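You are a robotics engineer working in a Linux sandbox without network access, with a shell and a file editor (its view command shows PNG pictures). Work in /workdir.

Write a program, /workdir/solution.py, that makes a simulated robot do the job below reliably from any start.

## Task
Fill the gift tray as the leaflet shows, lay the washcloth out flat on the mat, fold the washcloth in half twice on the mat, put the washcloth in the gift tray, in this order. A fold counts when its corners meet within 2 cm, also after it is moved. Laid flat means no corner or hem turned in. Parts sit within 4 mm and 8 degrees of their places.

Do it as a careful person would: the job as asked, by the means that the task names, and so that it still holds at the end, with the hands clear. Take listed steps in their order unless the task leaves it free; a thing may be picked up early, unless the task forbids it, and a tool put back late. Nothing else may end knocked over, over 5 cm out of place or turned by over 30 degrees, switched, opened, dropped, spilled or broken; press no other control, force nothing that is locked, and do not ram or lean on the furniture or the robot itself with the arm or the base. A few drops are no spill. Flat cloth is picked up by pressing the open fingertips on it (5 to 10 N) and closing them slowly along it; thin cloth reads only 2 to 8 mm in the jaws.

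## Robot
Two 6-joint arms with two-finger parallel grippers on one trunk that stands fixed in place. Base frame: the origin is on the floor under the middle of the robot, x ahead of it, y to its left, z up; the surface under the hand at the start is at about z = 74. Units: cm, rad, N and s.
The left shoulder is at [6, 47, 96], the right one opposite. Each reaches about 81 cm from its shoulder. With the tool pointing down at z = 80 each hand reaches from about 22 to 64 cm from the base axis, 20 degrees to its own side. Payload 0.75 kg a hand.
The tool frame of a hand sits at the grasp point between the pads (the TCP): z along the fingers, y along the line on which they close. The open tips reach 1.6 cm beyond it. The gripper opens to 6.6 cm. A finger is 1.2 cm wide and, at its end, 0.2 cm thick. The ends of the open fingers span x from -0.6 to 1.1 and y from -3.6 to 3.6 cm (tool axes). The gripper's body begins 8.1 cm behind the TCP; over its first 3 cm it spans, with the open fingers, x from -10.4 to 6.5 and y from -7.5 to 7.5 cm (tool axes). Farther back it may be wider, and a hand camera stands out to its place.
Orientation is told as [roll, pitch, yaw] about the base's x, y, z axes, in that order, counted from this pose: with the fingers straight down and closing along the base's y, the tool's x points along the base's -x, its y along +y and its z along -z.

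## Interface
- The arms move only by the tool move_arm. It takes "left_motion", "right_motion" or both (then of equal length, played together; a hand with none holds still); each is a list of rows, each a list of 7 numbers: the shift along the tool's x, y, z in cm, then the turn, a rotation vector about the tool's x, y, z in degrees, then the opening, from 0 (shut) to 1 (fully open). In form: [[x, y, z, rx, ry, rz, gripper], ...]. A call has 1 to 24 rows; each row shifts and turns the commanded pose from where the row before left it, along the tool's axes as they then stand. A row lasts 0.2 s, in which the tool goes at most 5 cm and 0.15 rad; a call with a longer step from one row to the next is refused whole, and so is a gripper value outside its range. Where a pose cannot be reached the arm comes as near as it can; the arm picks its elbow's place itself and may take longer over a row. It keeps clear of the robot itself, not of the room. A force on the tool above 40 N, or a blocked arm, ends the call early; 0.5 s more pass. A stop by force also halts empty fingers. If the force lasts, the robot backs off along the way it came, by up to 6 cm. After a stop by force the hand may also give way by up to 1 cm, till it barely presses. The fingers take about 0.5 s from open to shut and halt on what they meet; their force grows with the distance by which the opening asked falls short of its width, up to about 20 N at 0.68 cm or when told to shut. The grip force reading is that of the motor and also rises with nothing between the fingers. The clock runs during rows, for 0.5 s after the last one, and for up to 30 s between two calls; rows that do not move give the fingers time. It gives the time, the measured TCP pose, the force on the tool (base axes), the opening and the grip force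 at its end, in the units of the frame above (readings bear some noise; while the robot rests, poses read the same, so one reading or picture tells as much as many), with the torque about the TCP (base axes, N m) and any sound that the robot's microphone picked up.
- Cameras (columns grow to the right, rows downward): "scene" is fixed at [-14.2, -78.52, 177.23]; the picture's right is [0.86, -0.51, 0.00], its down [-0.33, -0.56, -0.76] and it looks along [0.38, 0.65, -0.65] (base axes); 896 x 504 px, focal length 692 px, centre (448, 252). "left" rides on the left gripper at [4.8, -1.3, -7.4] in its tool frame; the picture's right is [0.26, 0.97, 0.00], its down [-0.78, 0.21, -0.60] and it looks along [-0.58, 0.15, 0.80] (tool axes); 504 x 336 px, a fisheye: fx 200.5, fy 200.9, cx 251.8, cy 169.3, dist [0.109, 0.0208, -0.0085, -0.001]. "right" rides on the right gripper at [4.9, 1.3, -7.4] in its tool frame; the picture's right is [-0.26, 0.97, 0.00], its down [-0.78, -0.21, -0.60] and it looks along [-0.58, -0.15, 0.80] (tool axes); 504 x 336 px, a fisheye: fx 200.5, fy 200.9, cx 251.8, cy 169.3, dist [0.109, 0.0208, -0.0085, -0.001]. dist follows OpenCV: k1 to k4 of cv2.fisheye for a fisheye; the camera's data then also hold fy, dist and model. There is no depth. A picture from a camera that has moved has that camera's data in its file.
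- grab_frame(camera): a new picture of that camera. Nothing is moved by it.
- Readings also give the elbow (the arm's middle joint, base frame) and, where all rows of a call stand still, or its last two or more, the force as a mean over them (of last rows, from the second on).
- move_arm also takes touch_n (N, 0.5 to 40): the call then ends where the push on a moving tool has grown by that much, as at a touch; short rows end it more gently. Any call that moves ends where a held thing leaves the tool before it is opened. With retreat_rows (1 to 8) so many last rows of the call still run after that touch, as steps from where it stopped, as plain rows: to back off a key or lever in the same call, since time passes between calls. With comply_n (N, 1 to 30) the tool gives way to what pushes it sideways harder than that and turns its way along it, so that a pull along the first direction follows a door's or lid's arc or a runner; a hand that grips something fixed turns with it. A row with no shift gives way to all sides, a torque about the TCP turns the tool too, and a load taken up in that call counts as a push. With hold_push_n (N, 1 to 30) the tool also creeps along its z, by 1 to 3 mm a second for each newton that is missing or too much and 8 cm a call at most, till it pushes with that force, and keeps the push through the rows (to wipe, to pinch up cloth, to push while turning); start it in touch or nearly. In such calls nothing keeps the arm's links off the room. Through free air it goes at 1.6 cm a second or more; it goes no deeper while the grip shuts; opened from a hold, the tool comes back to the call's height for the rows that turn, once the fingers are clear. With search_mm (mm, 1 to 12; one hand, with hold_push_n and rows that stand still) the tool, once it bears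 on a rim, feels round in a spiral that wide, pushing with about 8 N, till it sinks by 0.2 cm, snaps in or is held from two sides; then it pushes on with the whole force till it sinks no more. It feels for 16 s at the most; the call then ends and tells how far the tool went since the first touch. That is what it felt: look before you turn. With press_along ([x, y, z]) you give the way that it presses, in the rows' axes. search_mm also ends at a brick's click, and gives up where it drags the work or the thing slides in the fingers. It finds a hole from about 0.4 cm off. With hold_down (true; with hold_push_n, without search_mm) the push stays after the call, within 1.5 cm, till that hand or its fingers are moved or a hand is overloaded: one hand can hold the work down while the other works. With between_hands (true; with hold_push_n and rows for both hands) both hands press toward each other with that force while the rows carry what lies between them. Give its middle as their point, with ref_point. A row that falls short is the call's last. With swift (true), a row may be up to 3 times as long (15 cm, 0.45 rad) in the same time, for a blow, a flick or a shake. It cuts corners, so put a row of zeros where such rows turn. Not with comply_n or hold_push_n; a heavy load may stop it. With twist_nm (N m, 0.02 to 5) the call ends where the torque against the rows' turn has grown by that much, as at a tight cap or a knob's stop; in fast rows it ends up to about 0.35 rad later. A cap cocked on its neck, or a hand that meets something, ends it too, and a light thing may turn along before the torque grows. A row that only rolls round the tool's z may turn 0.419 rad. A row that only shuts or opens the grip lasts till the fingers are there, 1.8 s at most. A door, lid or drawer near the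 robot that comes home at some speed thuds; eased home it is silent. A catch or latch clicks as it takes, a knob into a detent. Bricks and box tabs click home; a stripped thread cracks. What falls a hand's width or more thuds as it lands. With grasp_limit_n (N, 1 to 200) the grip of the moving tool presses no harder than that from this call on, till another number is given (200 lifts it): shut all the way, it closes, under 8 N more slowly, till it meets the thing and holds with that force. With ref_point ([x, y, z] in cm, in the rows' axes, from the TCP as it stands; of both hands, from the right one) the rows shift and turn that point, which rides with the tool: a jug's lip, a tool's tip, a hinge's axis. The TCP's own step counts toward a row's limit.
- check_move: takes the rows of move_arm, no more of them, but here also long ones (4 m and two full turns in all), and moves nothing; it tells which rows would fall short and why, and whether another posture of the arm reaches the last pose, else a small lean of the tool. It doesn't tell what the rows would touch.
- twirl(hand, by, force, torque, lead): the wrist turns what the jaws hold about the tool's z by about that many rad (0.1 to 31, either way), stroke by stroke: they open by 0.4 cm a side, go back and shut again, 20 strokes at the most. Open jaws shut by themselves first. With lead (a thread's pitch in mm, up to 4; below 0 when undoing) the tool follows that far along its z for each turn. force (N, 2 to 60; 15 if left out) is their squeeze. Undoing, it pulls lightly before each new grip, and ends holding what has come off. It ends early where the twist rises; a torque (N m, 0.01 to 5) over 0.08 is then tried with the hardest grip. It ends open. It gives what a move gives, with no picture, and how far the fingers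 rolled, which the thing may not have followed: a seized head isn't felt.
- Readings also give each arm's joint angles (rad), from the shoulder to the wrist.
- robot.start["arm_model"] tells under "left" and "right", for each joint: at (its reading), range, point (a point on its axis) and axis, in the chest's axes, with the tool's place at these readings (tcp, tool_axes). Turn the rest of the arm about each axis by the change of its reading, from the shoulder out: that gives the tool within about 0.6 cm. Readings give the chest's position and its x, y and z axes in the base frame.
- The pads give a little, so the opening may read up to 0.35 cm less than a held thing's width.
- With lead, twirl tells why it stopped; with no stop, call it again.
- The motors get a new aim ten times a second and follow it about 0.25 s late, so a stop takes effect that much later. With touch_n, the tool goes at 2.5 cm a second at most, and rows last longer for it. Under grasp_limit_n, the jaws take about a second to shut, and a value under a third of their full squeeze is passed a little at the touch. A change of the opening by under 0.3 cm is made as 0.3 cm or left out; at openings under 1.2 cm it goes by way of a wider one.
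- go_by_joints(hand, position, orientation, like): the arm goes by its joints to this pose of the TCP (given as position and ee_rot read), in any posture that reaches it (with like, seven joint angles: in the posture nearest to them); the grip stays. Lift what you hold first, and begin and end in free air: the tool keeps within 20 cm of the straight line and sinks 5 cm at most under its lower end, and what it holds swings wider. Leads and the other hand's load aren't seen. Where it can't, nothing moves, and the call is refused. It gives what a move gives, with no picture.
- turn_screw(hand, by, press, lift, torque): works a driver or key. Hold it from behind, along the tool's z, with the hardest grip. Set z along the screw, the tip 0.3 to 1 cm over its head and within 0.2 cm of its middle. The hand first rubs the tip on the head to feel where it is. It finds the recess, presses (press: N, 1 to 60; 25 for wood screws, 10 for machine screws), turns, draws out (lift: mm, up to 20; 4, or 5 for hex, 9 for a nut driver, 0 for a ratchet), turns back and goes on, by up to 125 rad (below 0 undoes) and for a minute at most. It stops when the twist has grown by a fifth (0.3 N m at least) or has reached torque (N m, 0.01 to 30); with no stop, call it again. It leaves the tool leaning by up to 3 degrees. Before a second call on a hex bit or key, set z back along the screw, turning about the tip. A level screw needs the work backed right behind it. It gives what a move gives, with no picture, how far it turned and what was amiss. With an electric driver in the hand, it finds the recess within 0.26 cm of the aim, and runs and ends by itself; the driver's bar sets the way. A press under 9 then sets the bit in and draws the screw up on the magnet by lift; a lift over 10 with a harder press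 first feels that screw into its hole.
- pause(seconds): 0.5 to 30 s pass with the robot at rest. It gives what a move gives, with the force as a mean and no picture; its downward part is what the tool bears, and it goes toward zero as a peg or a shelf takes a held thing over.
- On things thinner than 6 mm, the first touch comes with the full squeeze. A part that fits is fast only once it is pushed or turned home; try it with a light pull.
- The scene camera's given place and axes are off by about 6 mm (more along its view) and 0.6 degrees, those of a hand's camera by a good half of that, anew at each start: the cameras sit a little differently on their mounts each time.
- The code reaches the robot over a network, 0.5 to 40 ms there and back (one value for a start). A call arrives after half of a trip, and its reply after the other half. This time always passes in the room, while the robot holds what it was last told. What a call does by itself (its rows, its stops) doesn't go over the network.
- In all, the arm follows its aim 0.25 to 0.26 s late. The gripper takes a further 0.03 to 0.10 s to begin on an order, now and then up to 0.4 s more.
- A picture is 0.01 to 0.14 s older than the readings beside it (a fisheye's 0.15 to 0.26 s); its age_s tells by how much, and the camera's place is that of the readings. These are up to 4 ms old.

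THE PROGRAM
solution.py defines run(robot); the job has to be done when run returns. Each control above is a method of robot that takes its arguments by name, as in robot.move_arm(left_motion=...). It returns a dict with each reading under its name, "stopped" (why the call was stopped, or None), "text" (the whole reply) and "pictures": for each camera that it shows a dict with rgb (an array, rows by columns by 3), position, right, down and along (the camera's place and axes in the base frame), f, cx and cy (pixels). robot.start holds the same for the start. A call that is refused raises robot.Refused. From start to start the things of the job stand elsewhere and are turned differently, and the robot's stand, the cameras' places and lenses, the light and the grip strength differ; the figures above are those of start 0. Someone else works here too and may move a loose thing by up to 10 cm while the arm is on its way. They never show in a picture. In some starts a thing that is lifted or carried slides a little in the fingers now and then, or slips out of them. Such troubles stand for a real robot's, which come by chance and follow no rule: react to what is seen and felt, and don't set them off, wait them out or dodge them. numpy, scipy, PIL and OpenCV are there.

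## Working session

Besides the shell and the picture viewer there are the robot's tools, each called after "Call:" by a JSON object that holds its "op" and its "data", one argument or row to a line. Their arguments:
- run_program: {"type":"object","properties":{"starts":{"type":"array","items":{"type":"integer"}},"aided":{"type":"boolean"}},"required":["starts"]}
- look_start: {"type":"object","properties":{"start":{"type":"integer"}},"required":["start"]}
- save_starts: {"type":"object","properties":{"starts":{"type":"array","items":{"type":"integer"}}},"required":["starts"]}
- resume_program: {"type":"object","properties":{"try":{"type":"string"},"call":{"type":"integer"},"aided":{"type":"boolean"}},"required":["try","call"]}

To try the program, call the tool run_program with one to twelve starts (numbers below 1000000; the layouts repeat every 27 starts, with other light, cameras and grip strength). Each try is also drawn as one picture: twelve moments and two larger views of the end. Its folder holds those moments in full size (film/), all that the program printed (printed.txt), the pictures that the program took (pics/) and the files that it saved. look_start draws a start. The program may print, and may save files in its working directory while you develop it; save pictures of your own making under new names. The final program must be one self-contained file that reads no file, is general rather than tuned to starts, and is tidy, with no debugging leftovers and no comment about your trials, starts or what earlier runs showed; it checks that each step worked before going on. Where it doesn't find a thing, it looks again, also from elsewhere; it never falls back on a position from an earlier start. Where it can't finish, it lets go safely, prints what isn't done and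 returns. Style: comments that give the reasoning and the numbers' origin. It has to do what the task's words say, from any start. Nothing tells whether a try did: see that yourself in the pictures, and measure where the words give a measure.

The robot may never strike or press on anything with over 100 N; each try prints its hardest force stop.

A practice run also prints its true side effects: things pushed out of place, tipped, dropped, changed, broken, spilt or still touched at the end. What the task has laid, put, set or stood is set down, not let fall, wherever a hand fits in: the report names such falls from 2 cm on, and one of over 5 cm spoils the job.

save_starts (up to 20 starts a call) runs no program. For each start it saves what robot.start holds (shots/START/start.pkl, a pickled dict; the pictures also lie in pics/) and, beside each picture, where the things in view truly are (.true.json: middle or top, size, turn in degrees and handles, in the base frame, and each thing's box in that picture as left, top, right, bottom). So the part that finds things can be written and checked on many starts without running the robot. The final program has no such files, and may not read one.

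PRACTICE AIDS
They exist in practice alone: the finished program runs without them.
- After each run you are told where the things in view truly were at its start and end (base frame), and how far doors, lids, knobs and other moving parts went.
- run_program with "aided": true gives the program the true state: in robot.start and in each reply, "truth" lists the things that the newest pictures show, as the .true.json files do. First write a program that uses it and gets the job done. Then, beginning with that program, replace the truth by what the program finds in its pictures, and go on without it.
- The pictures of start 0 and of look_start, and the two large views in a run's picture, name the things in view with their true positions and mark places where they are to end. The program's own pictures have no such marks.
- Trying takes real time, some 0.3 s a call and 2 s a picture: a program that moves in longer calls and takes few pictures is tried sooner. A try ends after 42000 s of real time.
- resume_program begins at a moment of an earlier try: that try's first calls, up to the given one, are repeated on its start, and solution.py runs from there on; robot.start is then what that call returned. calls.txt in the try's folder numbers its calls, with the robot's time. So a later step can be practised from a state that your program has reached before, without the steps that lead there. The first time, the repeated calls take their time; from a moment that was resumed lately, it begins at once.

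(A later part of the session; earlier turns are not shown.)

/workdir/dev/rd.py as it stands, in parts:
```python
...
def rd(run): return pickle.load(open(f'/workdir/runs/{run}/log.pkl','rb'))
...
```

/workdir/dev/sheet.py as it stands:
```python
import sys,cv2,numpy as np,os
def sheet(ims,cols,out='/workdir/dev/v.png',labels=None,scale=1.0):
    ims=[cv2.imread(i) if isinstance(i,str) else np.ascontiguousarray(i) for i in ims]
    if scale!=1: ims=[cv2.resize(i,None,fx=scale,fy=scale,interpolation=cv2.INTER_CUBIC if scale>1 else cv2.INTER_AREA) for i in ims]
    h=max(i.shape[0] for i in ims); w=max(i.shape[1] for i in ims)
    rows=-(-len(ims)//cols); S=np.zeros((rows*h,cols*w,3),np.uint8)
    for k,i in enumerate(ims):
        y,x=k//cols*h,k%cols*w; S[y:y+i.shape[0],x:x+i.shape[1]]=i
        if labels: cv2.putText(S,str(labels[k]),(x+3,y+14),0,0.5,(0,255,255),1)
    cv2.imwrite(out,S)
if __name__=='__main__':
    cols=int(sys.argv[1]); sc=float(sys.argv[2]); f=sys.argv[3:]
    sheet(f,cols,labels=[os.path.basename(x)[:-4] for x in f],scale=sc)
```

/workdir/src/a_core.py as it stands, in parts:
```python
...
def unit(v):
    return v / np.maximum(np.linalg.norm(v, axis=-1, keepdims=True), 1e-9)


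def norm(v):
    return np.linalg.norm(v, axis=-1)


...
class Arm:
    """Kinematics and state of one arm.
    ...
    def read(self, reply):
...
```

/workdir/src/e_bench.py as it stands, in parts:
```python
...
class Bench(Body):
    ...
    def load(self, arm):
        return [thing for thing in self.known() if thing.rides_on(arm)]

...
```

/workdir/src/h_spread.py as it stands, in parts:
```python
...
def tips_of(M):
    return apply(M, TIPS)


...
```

View /workdir/dev/v.png

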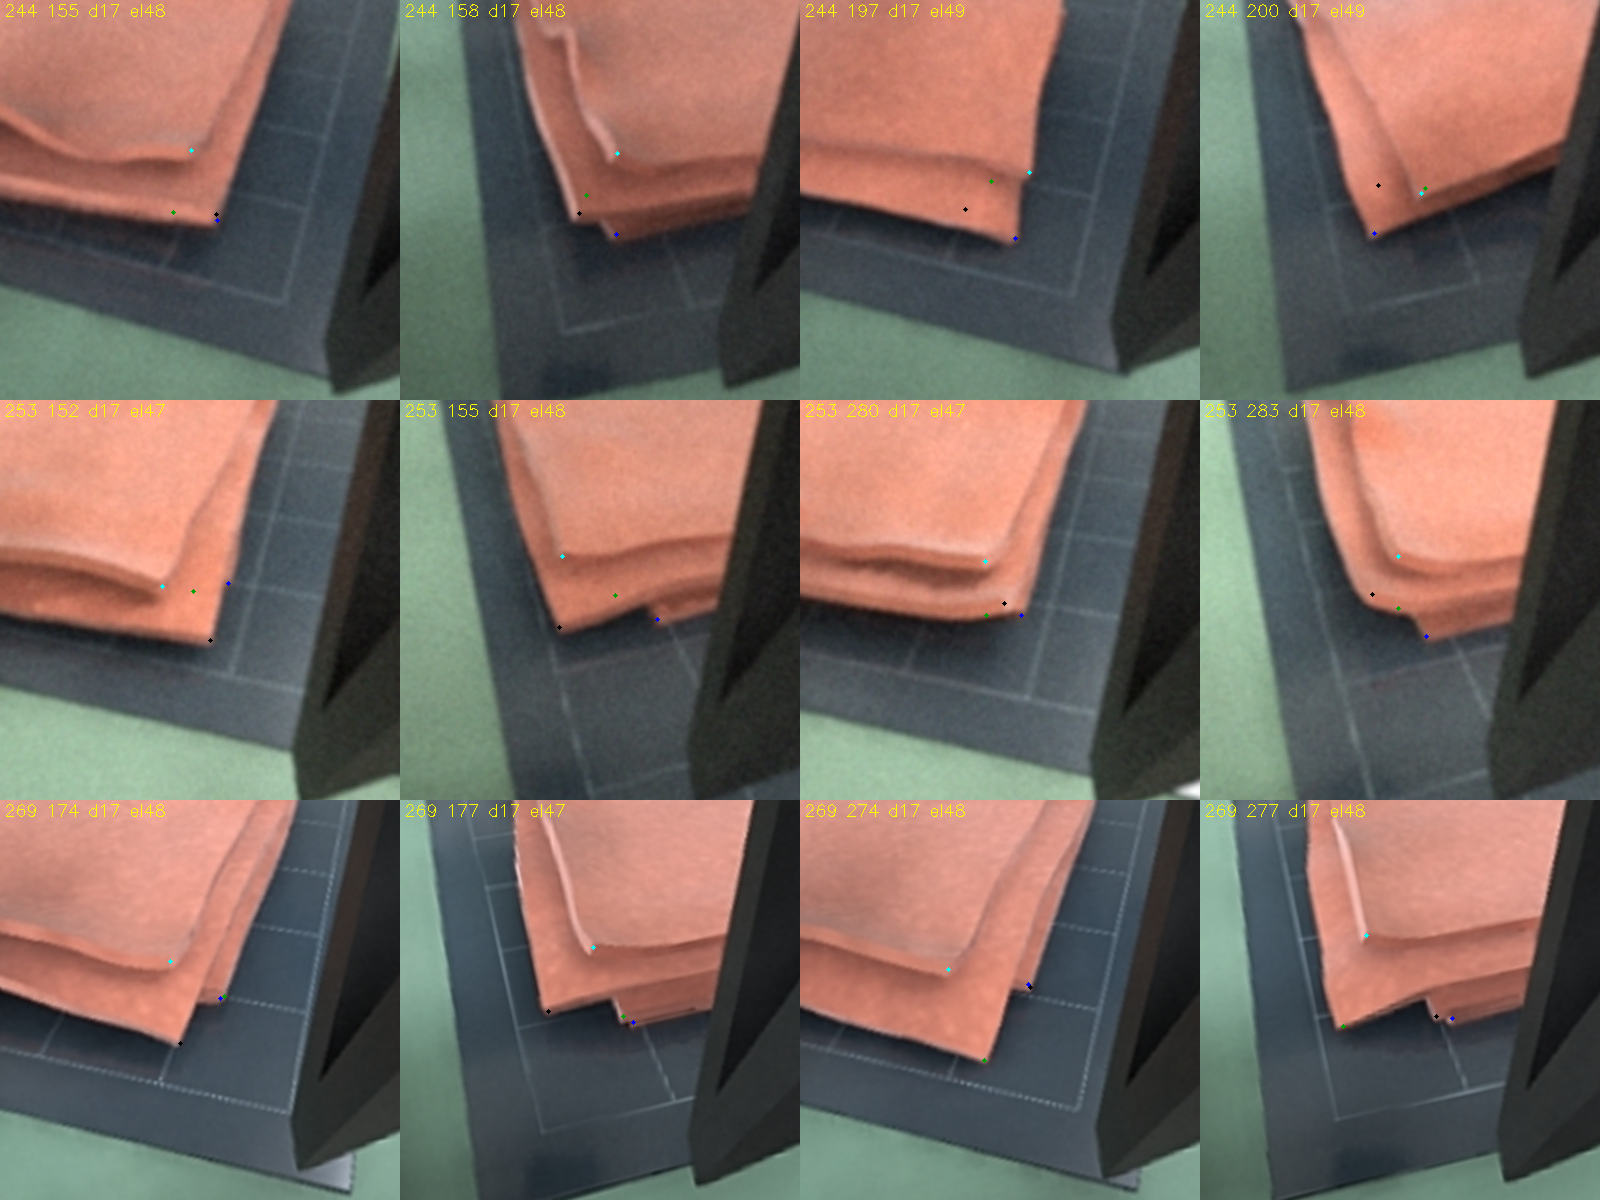

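```bash
cd /workdir; cat dev/log.py dev/xc.py | head -120; cat src/h_spread.py
```

```text
# ---- development only: logging wrapper ----
import pickle, traceback, time
np.set_printoptions(precision=2, suppress=True, linewidth=200)
class Logged:
    def __init__(s, robot):
        s.r = robot; s.start = robot.start; s.Refused = robot.Refused; s.log = [('start', {}, robot.start)]
        s.truth = {a['name'] + ('_goal' if 'top' in a and a['name'] == 'gift tray' else ''): a for a in robot.start.get('truth') or []}
        s.time = 0; s.n = 0
    def __getattr__(s, name):
        f = getattr(s.r, name)
        def g(**k):
            r = f(**k); s.n += 1; s.log.append((name, k, r)); s.time = r.get('time', s.time)
            for a in r.get('truth') or []:
                s.truth[a['name'] + ('_goal' if 'top' in a and a['name'] == 'gift tray' else '')] = a
            if r.get('stopped'): s.note('say', text='STOP ' + str(r['stopped']))
            if 'out of reach' in r['text']: s.note('say', text='SHORT ' + str([l for l in r['text'].split(chr(10)) if 'out of reach' in l]))
            return r
        return g
    def note(s, tag, **k): s.log.append(('note', dict(tag=tag, n=s.n, time=s.time, **k), {}))
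    def save(s): pickle.dump(s.log, open('log.pkl', 'wb'))
LOG = None
_look = Body.look
def _logged_look(self, arm):
    v = _look(self, arm)
    LOG.note('view', arm=arm.name, q=v.q, errors=arm.errors.copy(), mounts=list(arm.mounts), width=arm.width, camera=v.camera, tool=v.tool, colour=self.table_colour[arm.name])
    return v
Body.look = _logged_look
def say(*a): LOG.note('say', text=' '.join(map(str, a)))
def logged(main):
    def run(robot):
        global LOG
        LOG = Logged(robot); t0 = time.time()
        try: main(LOG)
        except Exception as e: LOG.note('say', text=traceback.format_exc()); print('EXC', repr(e))
        finally:
            LOG.save(); print('sim', LOG.time, 'real', round(time.time() - t0), 'cpu', round(time.process_time()))
    return run
def TP(name):
    a = LOG.truth[name]; return upright(*a['centre'], a.get('yaw', 0))
# ---- shared aided helpers ----
LAYOUT = {(37.8,-21.3):0,(40.0,-38.2):1,(42.8,-43.3):2,(38.8,-28.6):3,(55.7,-30.6):4,(45.0,-24.3):5,(36.4,-34.5):6,(44.0,-43.5):7,(47.2,-35.2):8,(44.5,-37.8):9,(44.6,-36.6):10,(34.9,-35.0):11,(55.2,-41.1):12,(52.0,-37.7):13,(40.7,-28.6):14,(43.8,-26.4):15,(46.8,-44.6):16,(45.4,-29.7):17,(37.3,-45.2):18,(37.4,-45.6):19,(45.6,-44.9):20,(45.2,-51.8):21,(45.4,-45.3):22,(44.0,-23.1):23,(54.1,-34.1):24,(39.1,-32.8):25,(44.0,-46.5):26}
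def layout():
    c = LOG.truth['gift tray']['centre'][:2]
    return LAYOUT[min(LAYOUT, key=lambda k: norm(np.array(k) - c))]
def near(yaw, to, period=180): return to + wrap(yaw - to, period)
def viewing(arm, point, distance, yaw, tilt=0.0, ahead=8.0):
    point = np.array(point, float)
    for t in range(int(tilt), 80, 3):
        M = arm.hand(point, yaw, t)
        d = M[:3, :3] @ np.array([-np.sin(np.radians(ahead)), 0, np.cos(np.radians(ahead))])
        M[:3, 3] = point - distance * d - M[:3, :3] @ arm.mount()[:3, 3]
        if arm.solve(M) is not None: return M
    raise Trouble('no view')
def start_aided(robot):
    global G, MAT
    b = Body(robot); MAT, views = calibrate(b)
    LOG.note('cal', mat=MAT, errors={a.name: a.errors for a in b.arms}, mounts={a.name: a.mounts for a in b.arms})
    G = MAT @ inv(upright(*LOG.truth['mat']['top'], 0))
    return b
def scene(b, tag, show=True):
    if b.moved: b.pause()
    b.robot.grab_frame(camera='scene'); w = LOG.truth['washcloth']; LOG.note('scene', name=tag)
    C = apply(G, w['own_corners'])
    if show: say(tag, (C - MAT[:3, 3]).round(1).tolist(), w['lies_open'])
    return C
TN={'tray':'gift tray','insert':'wooden insert','candle':'lavender candle','bottle':'bath salts bottle','lip balm':'lip balm','soap':'honey soap','card':'gift card','card rest':'card rest'}
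def tpose(name):
    a = LOG.truth[TN[name]]; return G @ upright(*a['centre'], a['yaw']) @ pose((0, 0, -a['size'][2] / 2))
def audit(p, tag):
    o = []
    for t in p.known():
        if TN[t.name] in LOG.truth:
            e = to_six(inv(tpose(t.name)) @ t.pose); o.append(f'{t.name[:6]} {e[0]:.2f},{e[1]:.2f},{e[2]:.2f},{np.degrees(e[5]):.0f}d')
    say('audit', tag, ' | '.join(o))
_refit = Bench.refit
def refit(self, thing, view, *a):
    ok = _refit(self, thing, view, *a)
    if TN[thing.name] in LOG.truth and LOG.truth[TN[thing.name]].get('tilt', 0) < 3:
        e = to_six(inv(tpose(thing.name)) @ thing.pose); say('   vs truth', e[:3], round(np.degrees(e[5]), 1))
    return ok
Bench.refit = refit


# ---------------------------------------------------------------------------
# Laying the cloth out flat
# ---------------------------------------------------------------------------

CLOTH_LAYER = 0.25   # one layer, as the jaws read it
HOVER = 11.0         # from this height the camera sees 4 cm round the fingertips' aim
PRESS = 0.8          # the arm gives by 1 cm to 8 N, so an aim this deep presses with 6 N
PINCH = 4.0          # the opening before a pinch; it takes up about half as much cloth


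def tips_of(M):
    return apply(M, TIPS)


def level(v):
    return np.asarray(v) * (1, 1, 0)


class Pinch:
    """A way to pinch a tip: the hand's yaw and pose, and how far inside the tip it aims."""

    def __init__(self, tip, yaw, inset, tool, cost):
        self.tip, self.yaw, self.inset, self.tool, self.cost = tip, yaw, inset, tool, cost


class Spreader(Packer):
    """Cloth that hangs from two points has true corners lowest, and they come to lie
    free when it is laid down trailing. Hung from two neighbouring corners it is a flat
    sheet. So it is laid again and again, from the two tips that look most like these."""

    def cloth_centre(self):
        """Where the flat cloth is to lie: wholly on the mat, and else between the arms
        and 42 cm ahead, so that its near corners are clear of the robot's plate."""
        x, y = self.mat[:2, 3]
        return np.array([np.clip(42, x - 2.8, x + 2.4), np.clip(0, y - 3, y + 3), MAT_TOP])

    def clear_of_things(self, M, opening):
        """Inside the tray, whose place is known to 1 mm, the fingers may come nearer to things."""
        margin = 0.25 if self.in_tray(tips_of(M)) else 0.8
        return not self.clashes(M, hand_solids(opening, margin), self.obstacles())

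    def in_tray(self, points):
        return (np.abs(apply(inv(self.things[TRAY].pose), points) - CLOTH_PLACE)[..., :2] < 10).all()

    def hands_meet(self, tools):
        """Whether the hands come within 2 cm, along the line between them, if one or both go to new poses."""
        left, right = (tools.get(arm, arm.tool) for arm in self.arms)
        across = unit(level((left - right)[:3, 3]))
        return (apply(left, HAND_CORNERS) @ across).min() - (apply(right, HAND_CORNERS) @ across).max() < 2

    def go(self, paths, speed=25.0, **options):
        if not self.move_both(paths, speed, **options):
            raise Lost("a hand was stopped on its way")

    # ---- looking

    def see_cloth(self):
        """Pictures of the cloth's last place, from more sides till all its outline is seen."""
        centre, views = np.r_[self.cloth_at[:2], MAT_TOP], []
        arms = [arm for arm in self.arms if arm.side * centre[1] > -22]
        for arm in self.arms:
            self.rise(arm)
            if arm not in arms:
                self.make_way(arm, pose(centre))
        for turn, ahead in ((90, 0), (0, -10), (0, 9)):
            poses = {arm: arm.viewing(centre + (ahead, 8 * arm.side * (len(arms) - 1), 0), 38, -arm.side * turn, 15, 7)
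                     for arm in arms}
            poses = {arm: M for arm, M in poses.items() if M is not None}
            if poses:
                self.go({arm: [M] for arm, M in poses.items()}, openings={arm: FULL_OPEN for arm in poses})
                views += [self.look(arm) for arm in poses]
                outline = Outline(views, ((14, centre[1] - 32), (72, centre[1] + 32)))
                if len(views) > 1 and outline.real.all():
                    break
        return outline if views else None

    def find_cloth(self):
        """The cloth's outline. If it isn't where it was left, the whole table is searched."""
        for turn in (0, 60, None):
            outline = self.see_cloth()
            # Even heaped or folded twice it covers some 200 square cm.
            if outline and outline.area > 100 and outline.real.mean() > 0.8:
                self.cloth_at = outline.middle
                return outline
            if turn is not None:
                self.cloth_at = Outline(self.survey(turn), self.area()).middle
        raise Trouble("the washcloth was not found")

    def on_mat(self, corners):
        return np.abs(apply(inv(self.mat), corners)[:, :2]).max() < MAT_HALF

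    def lies_flat(self, outline):
        """A corner that is turned in strays from the square, and a hem shortens two sides."""
        corners, stray = outline.box()
        sides = norm(corners - np.roll(corners, 1, axis=0))
        say("flat?", sides, round(stray, 2), round(outline.area), corners[:, :2].ravel())
        return outline.real.mean() > 0.9 and stray < 0.9 and np.abs(sides - CLOTH_SIDE).max() < 1.2

    # ---- pinching

    def pinch_pose(self, arm, point, yaw, opening=PINCH):
        """The most upright pose with the fingertips on a point, or None. Both have to
        touch, so the hand may lean only about the line along which they close."""
        for tilt in sorted(range(-42, 43, 6), key=abs):
            M = Grip(point + UP * 0.6 * abs(np.sin(np.radians(tilt))), yaw + 90, 0, opening, tilt).tool
            if arm.can(raised(M, -PRESS), self.above(arm, M)) and self.clear_of_things(raised(M, 0.4), opening):
                # The wrist needs some roll left for the moves that follow.
                return M if abs(arm.solve(M)[5]) < 2.75 else None
        return None

    @staticmethod
    def above(arm, M):
        return arm.leaning(backed(M, HOVER))

    def inside_tip(self, tip, inset):
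        point = tip.point - inset * tip.outward
        return np.r_[point[:2], self.floor(point) + CLOTH_LAYER]

    def pinches(self, arm, tip):
        """The ways in which a hand can pinch a tip, best first. Closing along the tip's
        direction, one finger stays outside and the other draws the tip up between them.
        Closing across it, both have to stand on the cloth. After a miss they aim farther in."""
        found = []
        for turn in range(-180, 180, 30):
            across = abs(np.sin(np.radians(turn)))
            yaw, inset = bearing(tip.outward) + 90 + turn, 0.5 + 1.6 * across ** 2 + min(self.misses, 2)
            M = self.pinch_pose(arm, self.inside_tip(tip, inset), yaw)
            if M is not None:
                yaw = arm.azimuth(tip.point) + wrap(yaw - arm.azimuth(tip.point))
                found.append(Pinch(tip, yaw, inset, M, 0.5 * across ** 2 + lean_of(M) / 120))
        return sorted(found, key=lambda pinch: pinch.cost)

    def press_and_close(self, targets, depth=PRESS):
        """Presses open fingertips on the cloth and shuts them; returns where they came down."""
        self.go({arm: [backed(M, 1.6)] for arm, M in targets.items()}, 15)
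        self.go({arm: [backed(M, 0.9)] for arm, M in targets.items()}, 5)
        self.go({arm: [raised(M, -depth)] for arm, M in targets.items()}, 4, free=False)
        places = {arm: tips_of(arm.tool) for arm in targets}
        forces = [arm.force.copy() for arm in targets]
        self.grip(list(targets), 0)
        say("pinch", *[f"{arm.name} off {places[arm] - tips_of(M)} F {f} w {arm.width} lean {lean_of(M):.0f}" for (arm, M), f in zip(targets.items(), forces)])
        return places

    def take_tip(self, arm, pinch):
        """From above a tip: sees where it now is, and pinches it."""
        before = pinch.tip
        outline = Outline([self.look(arm)], (before.point[:2] - 11, before.point[:2] + 11))
        # The other hand's pinch draws the cloth along by up to 4 cm. A mere hem is the last choice.
        found = [(norm(tip.point - before.point) + extra, tip) for extra, tips in ((0, outline.tips()), (3.5, outline.hems(0.6)))
                 for tip in tips if tip.outward @ before.outward > 0.5]
        distance, tip = min(found, key=lambda pair: pair[0], default=(np.inf, None))
        if distance > 5.5:
            raise Lost("the cloth's tip is no longer where it was")
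        say("tip moved", (tip.point - before.point)[:2], np.round(tip.angles))
        M = self.pinch_pose(arm, self.inside_tip(tip, pinch.inset), pinch.yaw)
        if M is None:
            options = [option for option in self.pinches(arm, tip) if not self.hands_meet({arm: option.tool})]
            if not options:
                raise Lost("the cloth's tip is out of reach")
            M, pinch.yaw = options[0].tool, options[0].yaw
            self.go({arm: [self.above(arm, M)]})
        self.press_and_close({arm: M})
        if arm.width < CLOTH_LAYER / 2:
            self.misses += 1
            raise Lost(f"the {arm.name} hand missed the cloth")
        return tips_of(M)

    # ---- carrying

    @staticmethod
    def carrying(arm, point, yaw):
        return arm.reaching(point, yaw, 0, TIPS)

    def lay_paths(self, holds, end, way, length, drag):
        """Paths that lay down cloth which hangs so long, with the hands ending round a point.
        `holds` gives each hand's offset and yaw. The hands advance by `drag` more than they sink,
        most of it while the lowest hem lands, so that it is swept back and not turned under."""
        steps = ((-length - drag, length + 2.5), (2.5 - length - drag / 3, length - 2.5), (-3, 3.2), (0, 1.0))
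        return {arm: [self.carrying(arm, end + offset + along * way + height * UP, yaw) for along, height in steps]
                for arm, (offset, yaw) in holds.items()}

    def feasible(self, paths):
        return all(arm.can(*path) and all(self.clear_of_things(M, 3.0) for M in path[-2:]) for arm, path in paths.items())

    def release(self, arms, way=np.zeros(3), opening=3.0):
        """Opens the jaws and draws them off the way that the pinched part should fall."""
        self.grip(arms, opening)
        paths = {arm: [arm.leaning(shifted(arm.tool, way + height * UP), TIPS) for height in (2.5, 11)] for arm in arms}
        for arm, path in paths.items():
            if not arm.can(*path):
                path[:] = [backed(arm.tool, distance) for distance in (2.5, 11)]
        self.move_both(paths, 12)

    def put_down(self):
        """After a mishap, lowers whatever cloth the hands hold before they let go."""
        arms = [arm for arm in self.arms if arm.opening == 0]
        holding = [arm for arm in arms if arm.width > CLOTH_LAYER / 2 and tips_of(arm.tool)[2] > MAT_TOP + 4]
        paths = {}
        for arm in holding:
            x, y = np.clip(tips_of(arm.tool)[:2], self.mat[:2, 3] - (8, 14), self.mat[:2, 3] + 14)
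            paths[arm] = [self.carrying(arm, (x, y, MAT_TOP + 3), -arm.side * 45)]
        if paths:
            self.move_both(paths, 12)
        if arms:
            self.release(arms)

    # ---- laying it out with one hand

    def lane(self, arm):
        """Paths for trailing the cloth from one corner, 40 cm long, across free ground
        where both hands can reach it and as near to its place on the mat as that allows."""
        points, choices = self.obstacles()[::5, :2], []
        goal = self.cloth_centre()
        for x, y, turn in itertools.product((38, 41), np.arange(-12, 13, 3), (15, 30, 45)):
            way = heading(-arm.side * (90 + turn))
            end = np.array([x, y, MAT_TOP]) + 19 * way
            # The cloth is narrow at the hand, and 12 cm to either side farther back.
            room = min(cdist([(end - back * way)[:2]], points).min() - width for back, width in ((0, 4), (15, 11), (27, 12), (39, 5)))
            choices.append((abs(y - goal[1] / 2) + turn / 10 + 3 * max(0.0, -room) + max(0.0, 31 - end[0]), len(choices), end, way))
        for _, _, end, way in sorted(choices):
            paths = self.lay_paths({arm: (0, -arm.side * 45)}, end, way, 37.5, 2)
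            if self.feasible(paths):
                return paths, end, way
        raise Trouble("there is no room to lay the washcloth down")

    def lay_from_one(self, arm, pinch):
        paths, end, way = self.lane(arm)
        self.make_way(self.other(arm), pose((0, -arm.side * 30, 0)))
        self.go({arm: [self.above(arm, pinch.tool)]}, openings={arm: PINCH})
        point = self.take_tip(arm, pinch)
        # Straight up at first, so that the cloth is not dragged over its neighbours.
        self.go({arm: [self.carrying(arm, point + UP * height, pinch.yaw) for height in (3, 24)]}, 15)
        self.cloth_at, self.held = end - 19 * way, [end]
        self.go(paths, 16)
        self.release([arm], way)

    # ---- laying it out with both hands

    def pair_score(self, outline, first, second):
        """How much two tips look like neighbouring corners that have not just been tried."""
        distance = norm(first.point - second.point)
        crooked = min(sum(outline.bulge(a.index, b.index)) for a, b in ((first, second), (second, first)))
        hem = np.exp(-((distance - 29) / 3) ** 2 - (crooked / 3.5) ** 2)
        tried = sum(any(norm(tip.point - point) < 6 for point in self.held) for tip in (first, second))
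        return (first.squareness + second.squareness + hem - 0.08 * max(0.0, 25 - distance, distance - 31)
                - (0, 0.15, 1.5)[tried])

    def best_pair(self, outline, options):
        """Pinches for both hands, or None. The tips are to end side by side, and a hand that
        turns against that swing would leave a twist in the cloth."""
        best, chosen = 0.0, None
        pairs = [(self.pair_score(outline, left, right), left, right) for left, right in itertools.permutations(outline.tips(), 2)
                 if 19 < norm(left.point - right.point) < 38 and (left.point - right.point)[1] > -6]
        for score, left, right in sorted(pairs, key=lambda pair: -pair[0]):
            swing = wrap(90 - bearing(left.point - right.point))
            if score <= best:
                break
            for pinches in itertools.product(options(self.left, left), options(self.right, right)):
                twists = sum(abs(pinch.yaw + swing + 90 * arm.side) > 90 for arm, pinch in zip(self.arms, pinches))
                value = score - sum(pinch.cost for pinch in pinches) / 2 - 0.25 * twists - abs(swing) / 400
                if value > best and not self.hands_meet({arm: pinch.tool for arm, pinch in zip(self.arms, pinches)}):
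                    best, chosen = value, pinches
        say("pair", round(best, 2), *[f"{p.tip.point[:2]} sq {p.tip.squareness:.2f} cost {p.cost:.2f}" for p in chosen or ()])
        return chosen

    def abreast(self, middle, span, swing=0.0, yaws=None):
        """Both hands side by side round a point, their line turned by so many degrees."""
        return {arm: [self.carrying(arm, middle + arm.side * span / 2 * heading(90 + swing),
                                    yaws[arm] if yaws else -45 * arm.side)] for arm in self.arms}

    def span(self):
        return norm(tips_of(self.left.tool) - tips_of(self.right.tool))

    def stretch(self, middle, span):
        """Draws the hands apart till they fall short by 0.8 cm, which takes 3 N."""
        while span < 33 and self.span() > span - 0.8:
            span = max(span + 2.0, 23.0)
            self.go(self.abreast(middle, span), 8, free=False)
            say("stretch", round(span, 1), round(self.span(), 2), self.left.force, self.right.force, self.left.width, self.right.width)
        return self.span() - 0.2

    def lay_from_two(self, pinches):
        pinches, points = dict(zip(self.arms, pinches)), {}
        self.go({arm: [self.above(arm, pinch.tool)] for arm, pinch in pinches.items()}, openings={arm: PINCH for arm in pinches})
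        self.held = [pinch.tip.point for pinch in pinches.values()]
        # The tip that is harder to reach comes first, before it is drawn farther away.
        for arm, pinch in sorted(pinches.items(), key=lambda item: -lean_of(item[1].tool)):
            points[arm] = self.take_tip(arm, pinch)
            # A little slack lets the other pinch draw the cloth its way.
            slack = 1.2 * unit(pinches[self.other(arm)].tip.point - points[arm])
            self.go({arm: [self.carrying(arm, points[arm] + slack + 3 * UP, pinch.yaw)]}, 10)
        line = level(points[self.left] - points[self.right])
        centre, span, swing = self.cloth_centre(), norm(line) - 1.2, wrap(bearing(line) - 90)
        start, top = sum(points.values()) / 2, centre + (-18, 0, 34)
        halfway = self.abreast((start + top) / 2 + 4 * UP, span, swing / 2,
                               {arm: (pinch.yaw - 45 * arm.side) / 2 for arm, pinch in pinches.items()})
        self.go({arm: halfway[arm] + path for arm, path in self.abreast(top, min(span, 33)).items()}, 16)
        span = self.stretch(top, min(span, 33))
        way = np.array([1.0, 0.0, 0.0])
        holds = {arm: (arm.side * span / 2 * heading(90), -45 * arm.side) for arm in self.arms}
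        # The pinches have taken up 2.4 cm of the cloth.
        length = CLOTH_SIDE - 2.4
        end = centre + (length - CLOTH_SIDE / 2) * way
        self.cloth_at, self.held = centre, [end + offset + 2 * way for offset, _ in holds.values()]
        self.go(self.lay_paths(holds, end, way, length, 5), 14, free=False)
        self.release(self.arms, way)

    def lay_again(self, outline, afresh):
        """Lays the cloth down anew: from two tips if there are two, or else from one.
        `afresh` asks for one that is no corner, since cloth that hangs from there opens."""
        known = {}

        def options(arm, tip):
            if (arm, tip.index) not in known:
                known[arm, tip.index] = self.pinches(arm, tip)
            return known[arm, tip.index]

        pair = None if afresh else self.best_pair(outline, options)
        if pair:
            return self.lay_from_two(pair)
        tips = outline.tips() + outline.hems(8)
        for tip in sorted(tips, key=lambda tip: self.chance.uniform(0, 0.3 + self.misses) + tip.squareness * (1 if afresh else -1)):
            for arm in sorted(self.arms, key=lambda arm: -arm.side * tip.point[1]):
                if options(arm, tip):
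                    say("one hand", arm.name, tip.point[:2], round(tip.squareness, 2))
                    return self.lay_from_one(arm, options(arm, tip)[0])
        raise Trouble("the washcloth lies out of reach")
```

```bash
cd /workdir; cat > dev/t_f1.py <<'EOF'
exec(open('/workdir/dev/rd.py').read())
import re
np.set_printoptions(precision=1,suppress=True,linewidth=220)
for f in sorted(sum([glob.glob(f'/workdir/runs/{r}*/log.pkl') for r in sys.argv[1:]],[])):
    log=pickle.load(open(f,'rb')); st=log[0][2]; arms={h:Arm(h,st) for h in('left','right')}
    cal=[k for n,k,r in log if n=='note' and k['tag']=='cal'][0]
    for i,(n,k,r) in enumerate(log):
        if n=='note' and k['tag']=='view':
            arms[k['arm']].errors=k['errors']; arms[k['arm']].mounts=k['mounts']
        if n=='note' and k['tag']=='state' and k['name']=='FLAT':
            C=np.array(k['C']); j=i
            while j<len(log) and not(log[j][0]=='note' and log[j][1]['tag']=='say' and log[j][1]['text'].startswith('pinch')): j+=1
            if j>=len(log): continue
            rs=[e[2] for e in log[i:j] if e[0]=='move_arm']
            f1=[e[1] for e in log[j:] if e[0]=='note' and e[1]['tag']=='state' and e[1]['name'] in('fold1','laid1')]
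            if not f1: continue
            D=np.array(f1[0]['C']); s=f'{f.split("/")[3]} {k["n"]:3d} '
            for h,side in(('left',1),('right',-1)):
                a=arms[h]; o=np.argsort(-side*C[:,1])[:2]; o=o[np.argsort(C[o,0])]; u=unit(C[o[1]]-C[o[0]]); mid=C[o].mean(0)
                tp=[]
                for r_ in rs[-2:]:
                    a.q=np.array(r_[f'{h}_joint angles']); t=tips_of(a.tool)-mid; tp.append(t)
                # near corner (small x) lands ... report offsets far-near along -x
                e=D[o[1]]-D[o[0]]
                s+=f'| {h[0]} len {norm(C[o[1]]-C[o[0]]):.1f} pinch {tp[0]@u:5.2f} {tp[1]@u:5.2f} in {-side*tp[1][1]:.1f} w {rs[-1][h+"_gripper_width"]:.2f} F {rs[-2][h+"_contact_force"][2]:2.0f} far-near out {-e[0]:5.1f} y {e[1]:4.1f} dz {e[2]:4.1f} '
            print(s)
EOF
python3 dev/t_f1.py 023 022 020
```

```text
Traceback (most recent call last):
  File "/workdir/dev/t_f1.py", line 22, in <module>
    a.q=np.array(r_[f'{h}_joint angles']); t=tips_of(a.tool)-mid; tp.append(t)
                                                     ^^^^^^
  File "<string>", line 215, in tool
  File "<string>", line 203, in true
ValueError: operands could not be broadcast together with shapes (7,) (6,) 
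```

```bash
cd /workdir; cat src/a_core.py
```

```text
import copy
import itertools

import cv2
import numpy as np
from scipy.ndimage import gaussian_filter1d, minimum_filter1d
from scipy.optimize import least_squares
from scipy.spatial.distance import cdist

TABLE = 74.0      # height of the table top; all heights are calibrated to it
TIP = 1.6         # the fingertips reach this far beyond the TCP
TIPS = np.array([0.4, 0.0, TIP])   # the middle between their ends, in the tool frame
FULL_OPEN = 6.6   # widest opening of the jaws
UP = np.array([0.0, 0.0, 1.0])
DOWN_AXES = np.diag([-1.0, 1.0, -1.0])   # tool axes at roll = pitch = yaw = 0


class Trouble(Exception):
    """A step did not work; the text says which."""


class Lost(Trouble):
    """A move, a grasp or a placing failed in a way that is worth another try."""


# ---------------------------------------------------------------------------
# Poses (4 x 4 matrices, cm; angles named yaw or tilt are in degrees)
# ---------------------------------------------------------------------------

def rot(vector):
    return cv2.Rodrigues(np.array(vector, float))[0]


def rotvec(R):
    axis = np.array([R[2, 1] - R[1, 2], R[0, 2] - R[2, 0], R[1, 0] - R[0, 1]]) / 2
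    sin, cos = np.linalg.norm(axis), (np.trace(R) - 1) / 2
    if cos < -0.9:
        return cv2.Rodrigues(np.ascontiguousarray(R))[0].ravel()
    return axis * (np.arctan2(sin, cos) / sin if sin > 1e-12 else 1.0)


def pose(position=(0, 0, 0), R=None):
    M = np.eye(4)
    M[:3, 3] = position
    if R is not None:
        M[:3, :3] = R
    return M


def spin(yaw):
    return rot(UP * np.radians(yaw))


def upright(x, y, z, yaw):
    return pose((x, y, z), spin(yaw))


def yaw_of(M):
    return bearing(M[:2, 0])


def bearing(v):
    return np.degrees(np.arctan2(v[1], v[0]))


def heading(yaw):
    return spin(yaw)[:, 0]


def wrap(angle, period=360.0):
    return (angle + period / 2) % period - period / 2


def unit(v):
    return v / np.maximum(np.linalg.norm(v, axis=-1, keepdims=True), 1e-9)


def norm(v):
    return np.linalg.norm(v, axis=-1)


def inv(M):
    return pose(-M[:3, :3].T @ M[:3, 3], M[:3, :3].T)


def apply(M, points):
    return np.asarray(points, float) @ M[:3, :3].T + M[:3, 3]


def from_six(v):
    return pose(v[:3], rot(v[3:]))


def to_six(M):
    return np.r_[M[:3, 3], rotvec(M[:3, :3])]


def shifted(M, by):
    return pose(M[:3, 3] + by, M[:3, :3])


def raised(M, height):
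    return shifted(M, UP * height)


def orthonormal(R):
    u, _, vt = np.linalg.svd(R)
    return u @ vt


def camera_pose(picture):
    axes = np.c_[picture["right"], picture["down"], picture["along"]]
    return pose(picture["position"], orthonormal(axes))


# ---------------------------------------------------------------------------
# Arms
# ---------------------------------------------------------------------------

JOINTS = [0, 1, 3, 4, 5, 6]   # the third of the seven readings is a dummy
HAND_LENGTH = 20.0            # wrist centre to TCP, from the arm model
WRIST_REACH = 59.3            # upper arm 30.6 + forearm 30, less a bend of the elbow
ELBOW_LIMIT = 2.47            # the arm silently stays short of bends over about 2.53 rad
# Friction and gravity leave each joint this far from its aim (rad) after a move
# up (1) or down (-1) its range. They are first values; each arm refines them.
JOINT_LAG = {1: (-0.006, 0.002, 0.0, -0.005, -0.004, -0.008), -1: (0.006, 0.022, 0.02, 0.005, 0.006, 0.008)}
# The robot keeps these corners of the hand (fingers, rail, camera, back; tool
# axes) off its base plate. They and the limits come from check_move's answers.
HAND_CORNERS = np.array([[x, side * y, z] for side in (1, -1) for x, y, z in (
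    (1.5, 3.6, 1.6), (2.2, 4.9, -1.0), (-1.6, 4.9, -1.0), (3.3, 7.4, -4.2), (-3.4, 7.4, -4.2), (6.6, 1.5, -6.4),
    (-9.8, 2.0, -9.5))])
PLATE_FRONT, PLATE_TOP = 18.7, 84.5


class Arm:
    """Kinematics and state of one arm.

    The readings come from the motors and are off by constant joint offsets.
    `nominal` maps joints to the pose that the robot reports and is commanded
    in; `true` maps them to where the hand really is, once calibrated.
    """

    def __init__(self, name, start):
        model = start["arm_model"][name]
        chest = np.array(start["chest position"])
        self.name = name
        self.side = 1 if name == "left" else -1
        self.rest = np.array(model["at"])[JOINTS]
        self.range = np.array(model["range"])[JOINTS]
        self.points = np.array(model["point"])[JOINTS] + chest
        self.axes = unit(np.array(model["axis"])[JOINTS])
        self.home = pose(model["tcp"] + chest, orthonormal(np.array(model["tool_axes"]).T))
        self.shoulder = self.points[1]
        self.errors = np.zeros(18)   # joint offsets, camera mount, arm base
        self.lag = {way: np.array(lag) for way, lag in JOINT_LAG.items()}
        self.opening, self.view = 1.0, None
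        self.read(start)
        self.lose_aim()
        self.mounts = [to_six(inv(self.nominal(self.q)) @ camera_pose(start["pictures"][name]))]

    def read(self, reply):
        roll, pitch, yaw = reply[self.name + "_ee_rot"]
        R = rot([0, 0, yaw]) @ rot([0, pitch, 0]) @ rot([roll, 0, 0]) @ DOWN_AXES
        # The pose is told to 0.1 mm, the joints only to 1 mrad: refine them.
        joints = np.array(reply[self.name + "_joint angles"])[JOINTS]
        self.q = self.invert(pose(reply[self.name + "_position"], R), joints)
        self.force = np.array(reply[self.name + "_contact_force"])
        self.width = reply[self.name + "_gripper_width"]
        self.squeeze = reply[self.name + "_gripper_force"]

    def chain(self, q):
        """Tool pose and its Jacobian by the product of the joints' turns."""
        M, axes, points = np.eye(4), [], []
        for axis, point, angle in zip(self.axes, self.points, q - self.rest):
            axes.append(M[:3, :3] @ axis)
            points.append(apply(M, point))
            R = rot(axis * angle)
            M = M @ pose(point - R @ point, R)
        M = M @ self.home
        return M, np.vstack([np.cross(axes, M[:3, 3] - np.array(points)).T, np.array(axes).T])

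    def nominal(self, q):
        return self.chain(q)[0]

    def invert(self, target, q):
        """Damped Newton steps from q to the joints of a nominal pose."""
        scale = np.r_[1, 1, 1, [HAND_LENGTH] * 3]
        for _ in range(40):
            M, J = self.chain(q)
            miss = scale * np.r_[target[:3, 3] - M[:3, 3], rotvec(target[:3, :3] @ M[:3, :3].T)]
            if np.abs(miss).max() < 1e-3:
                break
            J = J * scale[:, None]
            step = np.linalg.solve(J.T @ J + 0.05 * np.eye(6), J.T @ miss)
            q = q + step / max(1.0, np.abs(step).max() / 0.4)
        return q

    def base(self, errors):
        return pose(self.shoulder) @ from_six(errors[12:]) @ pose(-self.shoulder)

    def true(self, q, errors=None):
        errors = self.errors if errors is None else errors
        return self.base(errors) @ self.nominal(q + errors[:6])

    def mount(self, errors=None):
        """True pose of the camera in the tool frame."""
        errors = self.errors if errors is None else errors
        return from_six(errors[6:12]) @ self.told_mount()

    def told_mount(self):
        return from_six(np.mean(self.mounts, axis=0))

    @property
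    def tool(self):
        return self.true(self.q)

    pose = tool

    def solve(self, target, reach=WRIST_REACH):
        """Joints (elbow up, wrist unflipped) for a true pose, or None."""
        target = inv(self.base(self.errors)) @ target
        wrist = target[:3, 3] - HAND_LENGTH * target[:3, 2] - self.shoulder
        if norm(wrist) > reach:
            return None
        azimuth = np.radians(bearing(wrist))
        q = np.array([azimuth * self.axes[0, 2], 0.3, 1.4, 0.0, 1.2, 0.0])
        sideways = self.nominal(q)[:3, :2].T @ target[:3, 0]
        q[5] = np.arctan2(sideways[1], sideways[0]) * np.sign(self.axes[5] @ self.home[:3, 2])
        q = self.invert(target, q)
        if norm(to_six(inv(self.nominal(q)) @ target)) > 0.02:
            return None
        q = q - self.errors[:6]
        q[5] = wrap(q[5], 2 * np.pi)
        inside = (q > self.range[:, 0] + 0.05) & (q < self.range[:, 1] - 0.05)
        # A nearly straight wrist would make the forearm spin: keep it bent.
        return q if inside.all() and q[4] > 0.15 and abs(q[3]) < 1.4 else None

    def meets_plate(self, M):
        x, y, z = apply(M, HAND_CORNERS).T
        # The arms' own feet stand on the plate and are taller.
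        wall = np.where(np.abs(np.abs(y) - abs(self.shoulder[1])) < 12, PLATE_TOP + 6, PLATE_TOP)
        return ((x < PLATE_FRONT) & (z < wall)).any()

    def can(self, *poses):
        """Whether the arm reaches all these poses with some room to spare."""
        for M in poses:
            q = None if self.meets_plate(M) else self.solve(M, WRIST_REACH - 0.5)
            if q is None or q[2] > ELBOW_LIMIT:
                return False
        return True

    def azimuth(self, point):
        return bearing(np.asarray(point)[:2] - self.shoulder[:2])

    def hand(self, point, yaw, tilt=0.0, lean=None, held=(0, 0, 0)):
        """Tool pose with its point `held` at a place: fingers down and the camera
        looking along yaw, then tilted so that the fingers point toward the
        direction lean (away from the shoulder, if none is given)."""
        lean = self.azimuth(point) if lean is None else lean
        R = rot(np.radians(tilt) * heading(lean - 90)) @ spin(yaw) @ DOWN_AXES
        return pose(np.array(point) - R @ held, R)

    def leaning(self, M, held=(0, 0, 0)):
        """A pose, tilted about a point of the tool as far as the arm needs to reach it."""
        point = apply(M, held)
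        for tilt in np.radians(np.arange(0, 70, 2)):
            R = rot(tilt * heading(self.azimuth(point) - 90)) @ M[:3, :3]
            if norm(point - R @ held - HAND_LENGTH * R[:, 2] - self.shoulder) < WRIST_REACH - 1.5:
                break
        return pose(point - R @ held, R)

    def reaching(self, point, yaw, tilt=0.0, held=(0, 0, 0)):
        return self.leaning(self.hand(point, yaw, tilt, None, held), held)

    def viewing(self, point, distance, yaw, tilt=0.0, ahead=8.0):
        """A pose from which the camera sees a point so many degrees ahead of the
        fingers' direction. The fingers leave -8 to 18 degrees free."""
        for more in range(int(tilt), 75, 3):
            M = self.hand(point, yaw, more)
            sight = rot([0, -np.radians(ahead), 0])[:, 2]
            M[:3, 3] = point - M[:3, :3] @ (distance * sight + self.mount()[:3, 3])
            if self.can(M):
                return M
        return None

    def lose_aim(self):
        """Rows count from the robot's aim, which is unknown at first and after a
        stop or a push. The next long free move shows it again."""
        self.aim, self.lost_aim = self.q - (self.lag[1] + self.lag[-1]) / 2, True

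    def aim_for(self, q, q_from):
        """The aim that friction turns into the joints q, coming from q_from."""
        ways = [q - q_from > 0.002, q - q_from < -0.002]
        return q - np.select(ways, [self.lag[1], self.lag[-1]], self.q - self.aim)

    def learn(self, turned):
        """After a free move, joints that slid show their lag, or else the aim."""
        slid = np.abs(turned) > 0.03
        surplus = (self.q - self.aim - np.where(turned > 0, self.lag[1], self.lag[-1])) * slid
        if self.lost_aim or np.abs(surplus).max() > 0.04:
            self.aim, self.lost_aim = self.aim + surplus, slid.sum() < 5
        else:
            for way in self.lag:
                self.lag[way] += 0.25 * surplus * (np.sign(turned) == way)


def eased(count):
    """Shares of a path after each of so many rows, slower at both ends."""
    middle = np.arange(count) + 0.5
    steps = np.minimum(1.0, np.minimum(middle, count - middle) / 1.5)
    return np.cumsum(steps) / steps.sum()


class Body:
    """Both arms: motion, grip and pictures."""

    def __init__(self, robot):
        self.robot = robot
        self.left, self.right = self.arms = [Arm(name, robot.start) for name in ("left", "right")]
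        self.moved = False
        self.table_colour = {}

    def call(self, control, **arguments):
        try:
            reply = getattr(self.robot, control)(**arguments)
        except self.robot.Refused as refusal:
            raise Trouble(f"{control} was refused: {refusal}") from None
        for arm in self.arms:
            arm.read(reply)
        self.moved = control != "pause"
        return reply

    def pause(self, seconds=0.5):
        self.call("pause", seconds=seconds)

    @staticmethod
    def line(arm, start, end, count):
        """Rows for a straight way of the TCP. The orientation follows the
        joints, so that the wrist turns the way that its range allows."""
        first, last = arm.nominal(start), arm.nominal(end)
        rows, before = [], first
        for share in eased(count):
            M = arm.nominal(start + share * (end - start))
            M[:3, 3] = first[:3, 3] + share * (last[:3, 3] - first[:3, 3])
            rows.append(to_six(inv(before) @ M))
            before = M
        return np.array(rows)

    def play(self, aims, speed=20.0, openings=None, **options):
        """Runs the arms together through their lists of aims; False if stopped."""
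        rows = {arm: [] for arm in aims}
        for leg in range(len(next(iter(aims.values())))):
            for count in itertools.count(1):
                lines = [self.line(arm, ([arm.aim] + way)[leg], way[leg], count) for arm, way in aims.items()]
                steps = np.vstack(lines)
                # A row lasts 0.2 s and may turn by 0.15 rad.
                if norm(steps[:, :3]).max() <= speed * 0.2 and norm(steps[:, 3:]).max() <= 0.145:
                    break
            for arm, steps in zip(aims, lines):
                rows[arm].extend(steps)
        for arm, way in aims.items():
            if openings and arm in openings:
                arm.opening = float(np.clip(openings[arm] / FULL_OPEN, 0, 1))
            rows[arm] = [[*map(float, row[:3]), *map(float, np.degrees(row[3:])), arm.opening]
                         for row in rows[arm]]
            arm.aim = way[-1]
        for first in range(0, len(rows[arm]), 24):
            motions = {arm.name + "_motion": rows[arm][first:first + 24] for arm in aims}
            reply = self.call("move_arm", **motions, **options)
            if reply["stopped"] or "out of reach" in reply["text"]:
                for arm in aims:
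                    arm.lose_aim()
                return False
        return True

    def move_both(self, paths, speed=20.0, openings=None, free=True, **options):
        """Moves hands through lists of true poses; False if stopped on the way.
        `free` says that nothing but a light load acts on the hands at the end."""
        aims, last_start = {}, {}
        for arm, path in paths.items():
            joints = [arm.solve(M, WRIST_REACH + 0.7) for M in path]
            if any(q is None for q in joints):
                raise Lost(f"the {arm.name} hand cannot reach {path[-1][:3, 3].round()}")
            aims[arm] = [arm.aim_for(q, before) for q, before in zip(joints, [arm.q] + joints)]
            last_start[arm] = ([arm.q] + joints)[-2]
        arrived = self.play(aims, speed, openings, **options)
        if arrived and free:
            for arm in paths:
                arm.learn(arm.q - last_start[arm])
        return arrived

    def move(self, arm, *path, speed=20.0, opening=None, **options):
        return self.move_both({arm: path}, speed, None if opening is None else {arm: opening}, **options)

    def creep(self, arm, target, point=(0, 0, 0), within=0.12, tries=3):
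        """Corrects a pose in free air till a point of the tool is where the target
        has it. Every move scatters by about 1 mm, so less is a matter of luck."""
        def miss():
            return norm((apply(arm.tool, point) - apply(target, point)) * (1, 1, 0.5))

        for _ in range(tries):
            if miss() < within:
                break
            self.move(arm, target, speed=5.0)
        return miss()

    def push(self, arm, force, rows, opening=None, **options):
        """Presses straight down with a force for so many rows; then, if an
        opening is given, the jaws go to it while the push lasts."""
        motion = [[0.0] * 6 + [arm.opening]] * rows
        if opening is not None:
            arm.opening = opening / FULL_OPEN
            motion += [[0.0] * 6 + [arm.opening]] * 2
        reply = self.call("move_arm", **{arm.name + "_motion": motion}, hold_push_n=force,
                          press_along=(-arm.tool[2, :3]).tolist(), **options)
        arm.lose_aim()
        return reply

    def grip(self, arms, opening, limit=200):
        """Sets the jaws of one or two hands; the second row lets them settle."""
        arms = arms if isinstance(arms, (list, tuple)) else [arms]
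        for arm in arms:
            arm.opening = float(np.clip(opening / FULL_OPEN, 0, 1))
        motions = {arm.name + "_motion": [[0.0] * 6 + [arm.opening]] * 2 for arm in arms}
        self.call("move_arm", **motions, grasp_limit_n=limit)

    def look(self, arm):
        """A picture from a hand, with the calibrated pose of its camera."""
        if self.moved:
            self.pause()   # pictures are 0.26 s old, and the arm trails by as much
        picture = self.robot.grab_frame(camera=arm.name)["pictures"][arm.name]
        told = camera_pose(picture)
        if len(arm.mounts) < 6:
            arm.mounts.append(to_six(inv(arm.nominal(arm.q)) @ told))
        arm.q = arm.invert(told @ inv(arm.told_mount()), arm.q)
        view = View(picture, arm.tool @ arm.mount(), arm)
        if arm.name not in self.table_colour:
            self.table_colour[arm.name] = view.find_table_colour()
        view.balance(self.table_colour[arm.name])
        arm.view = view
        return view
```

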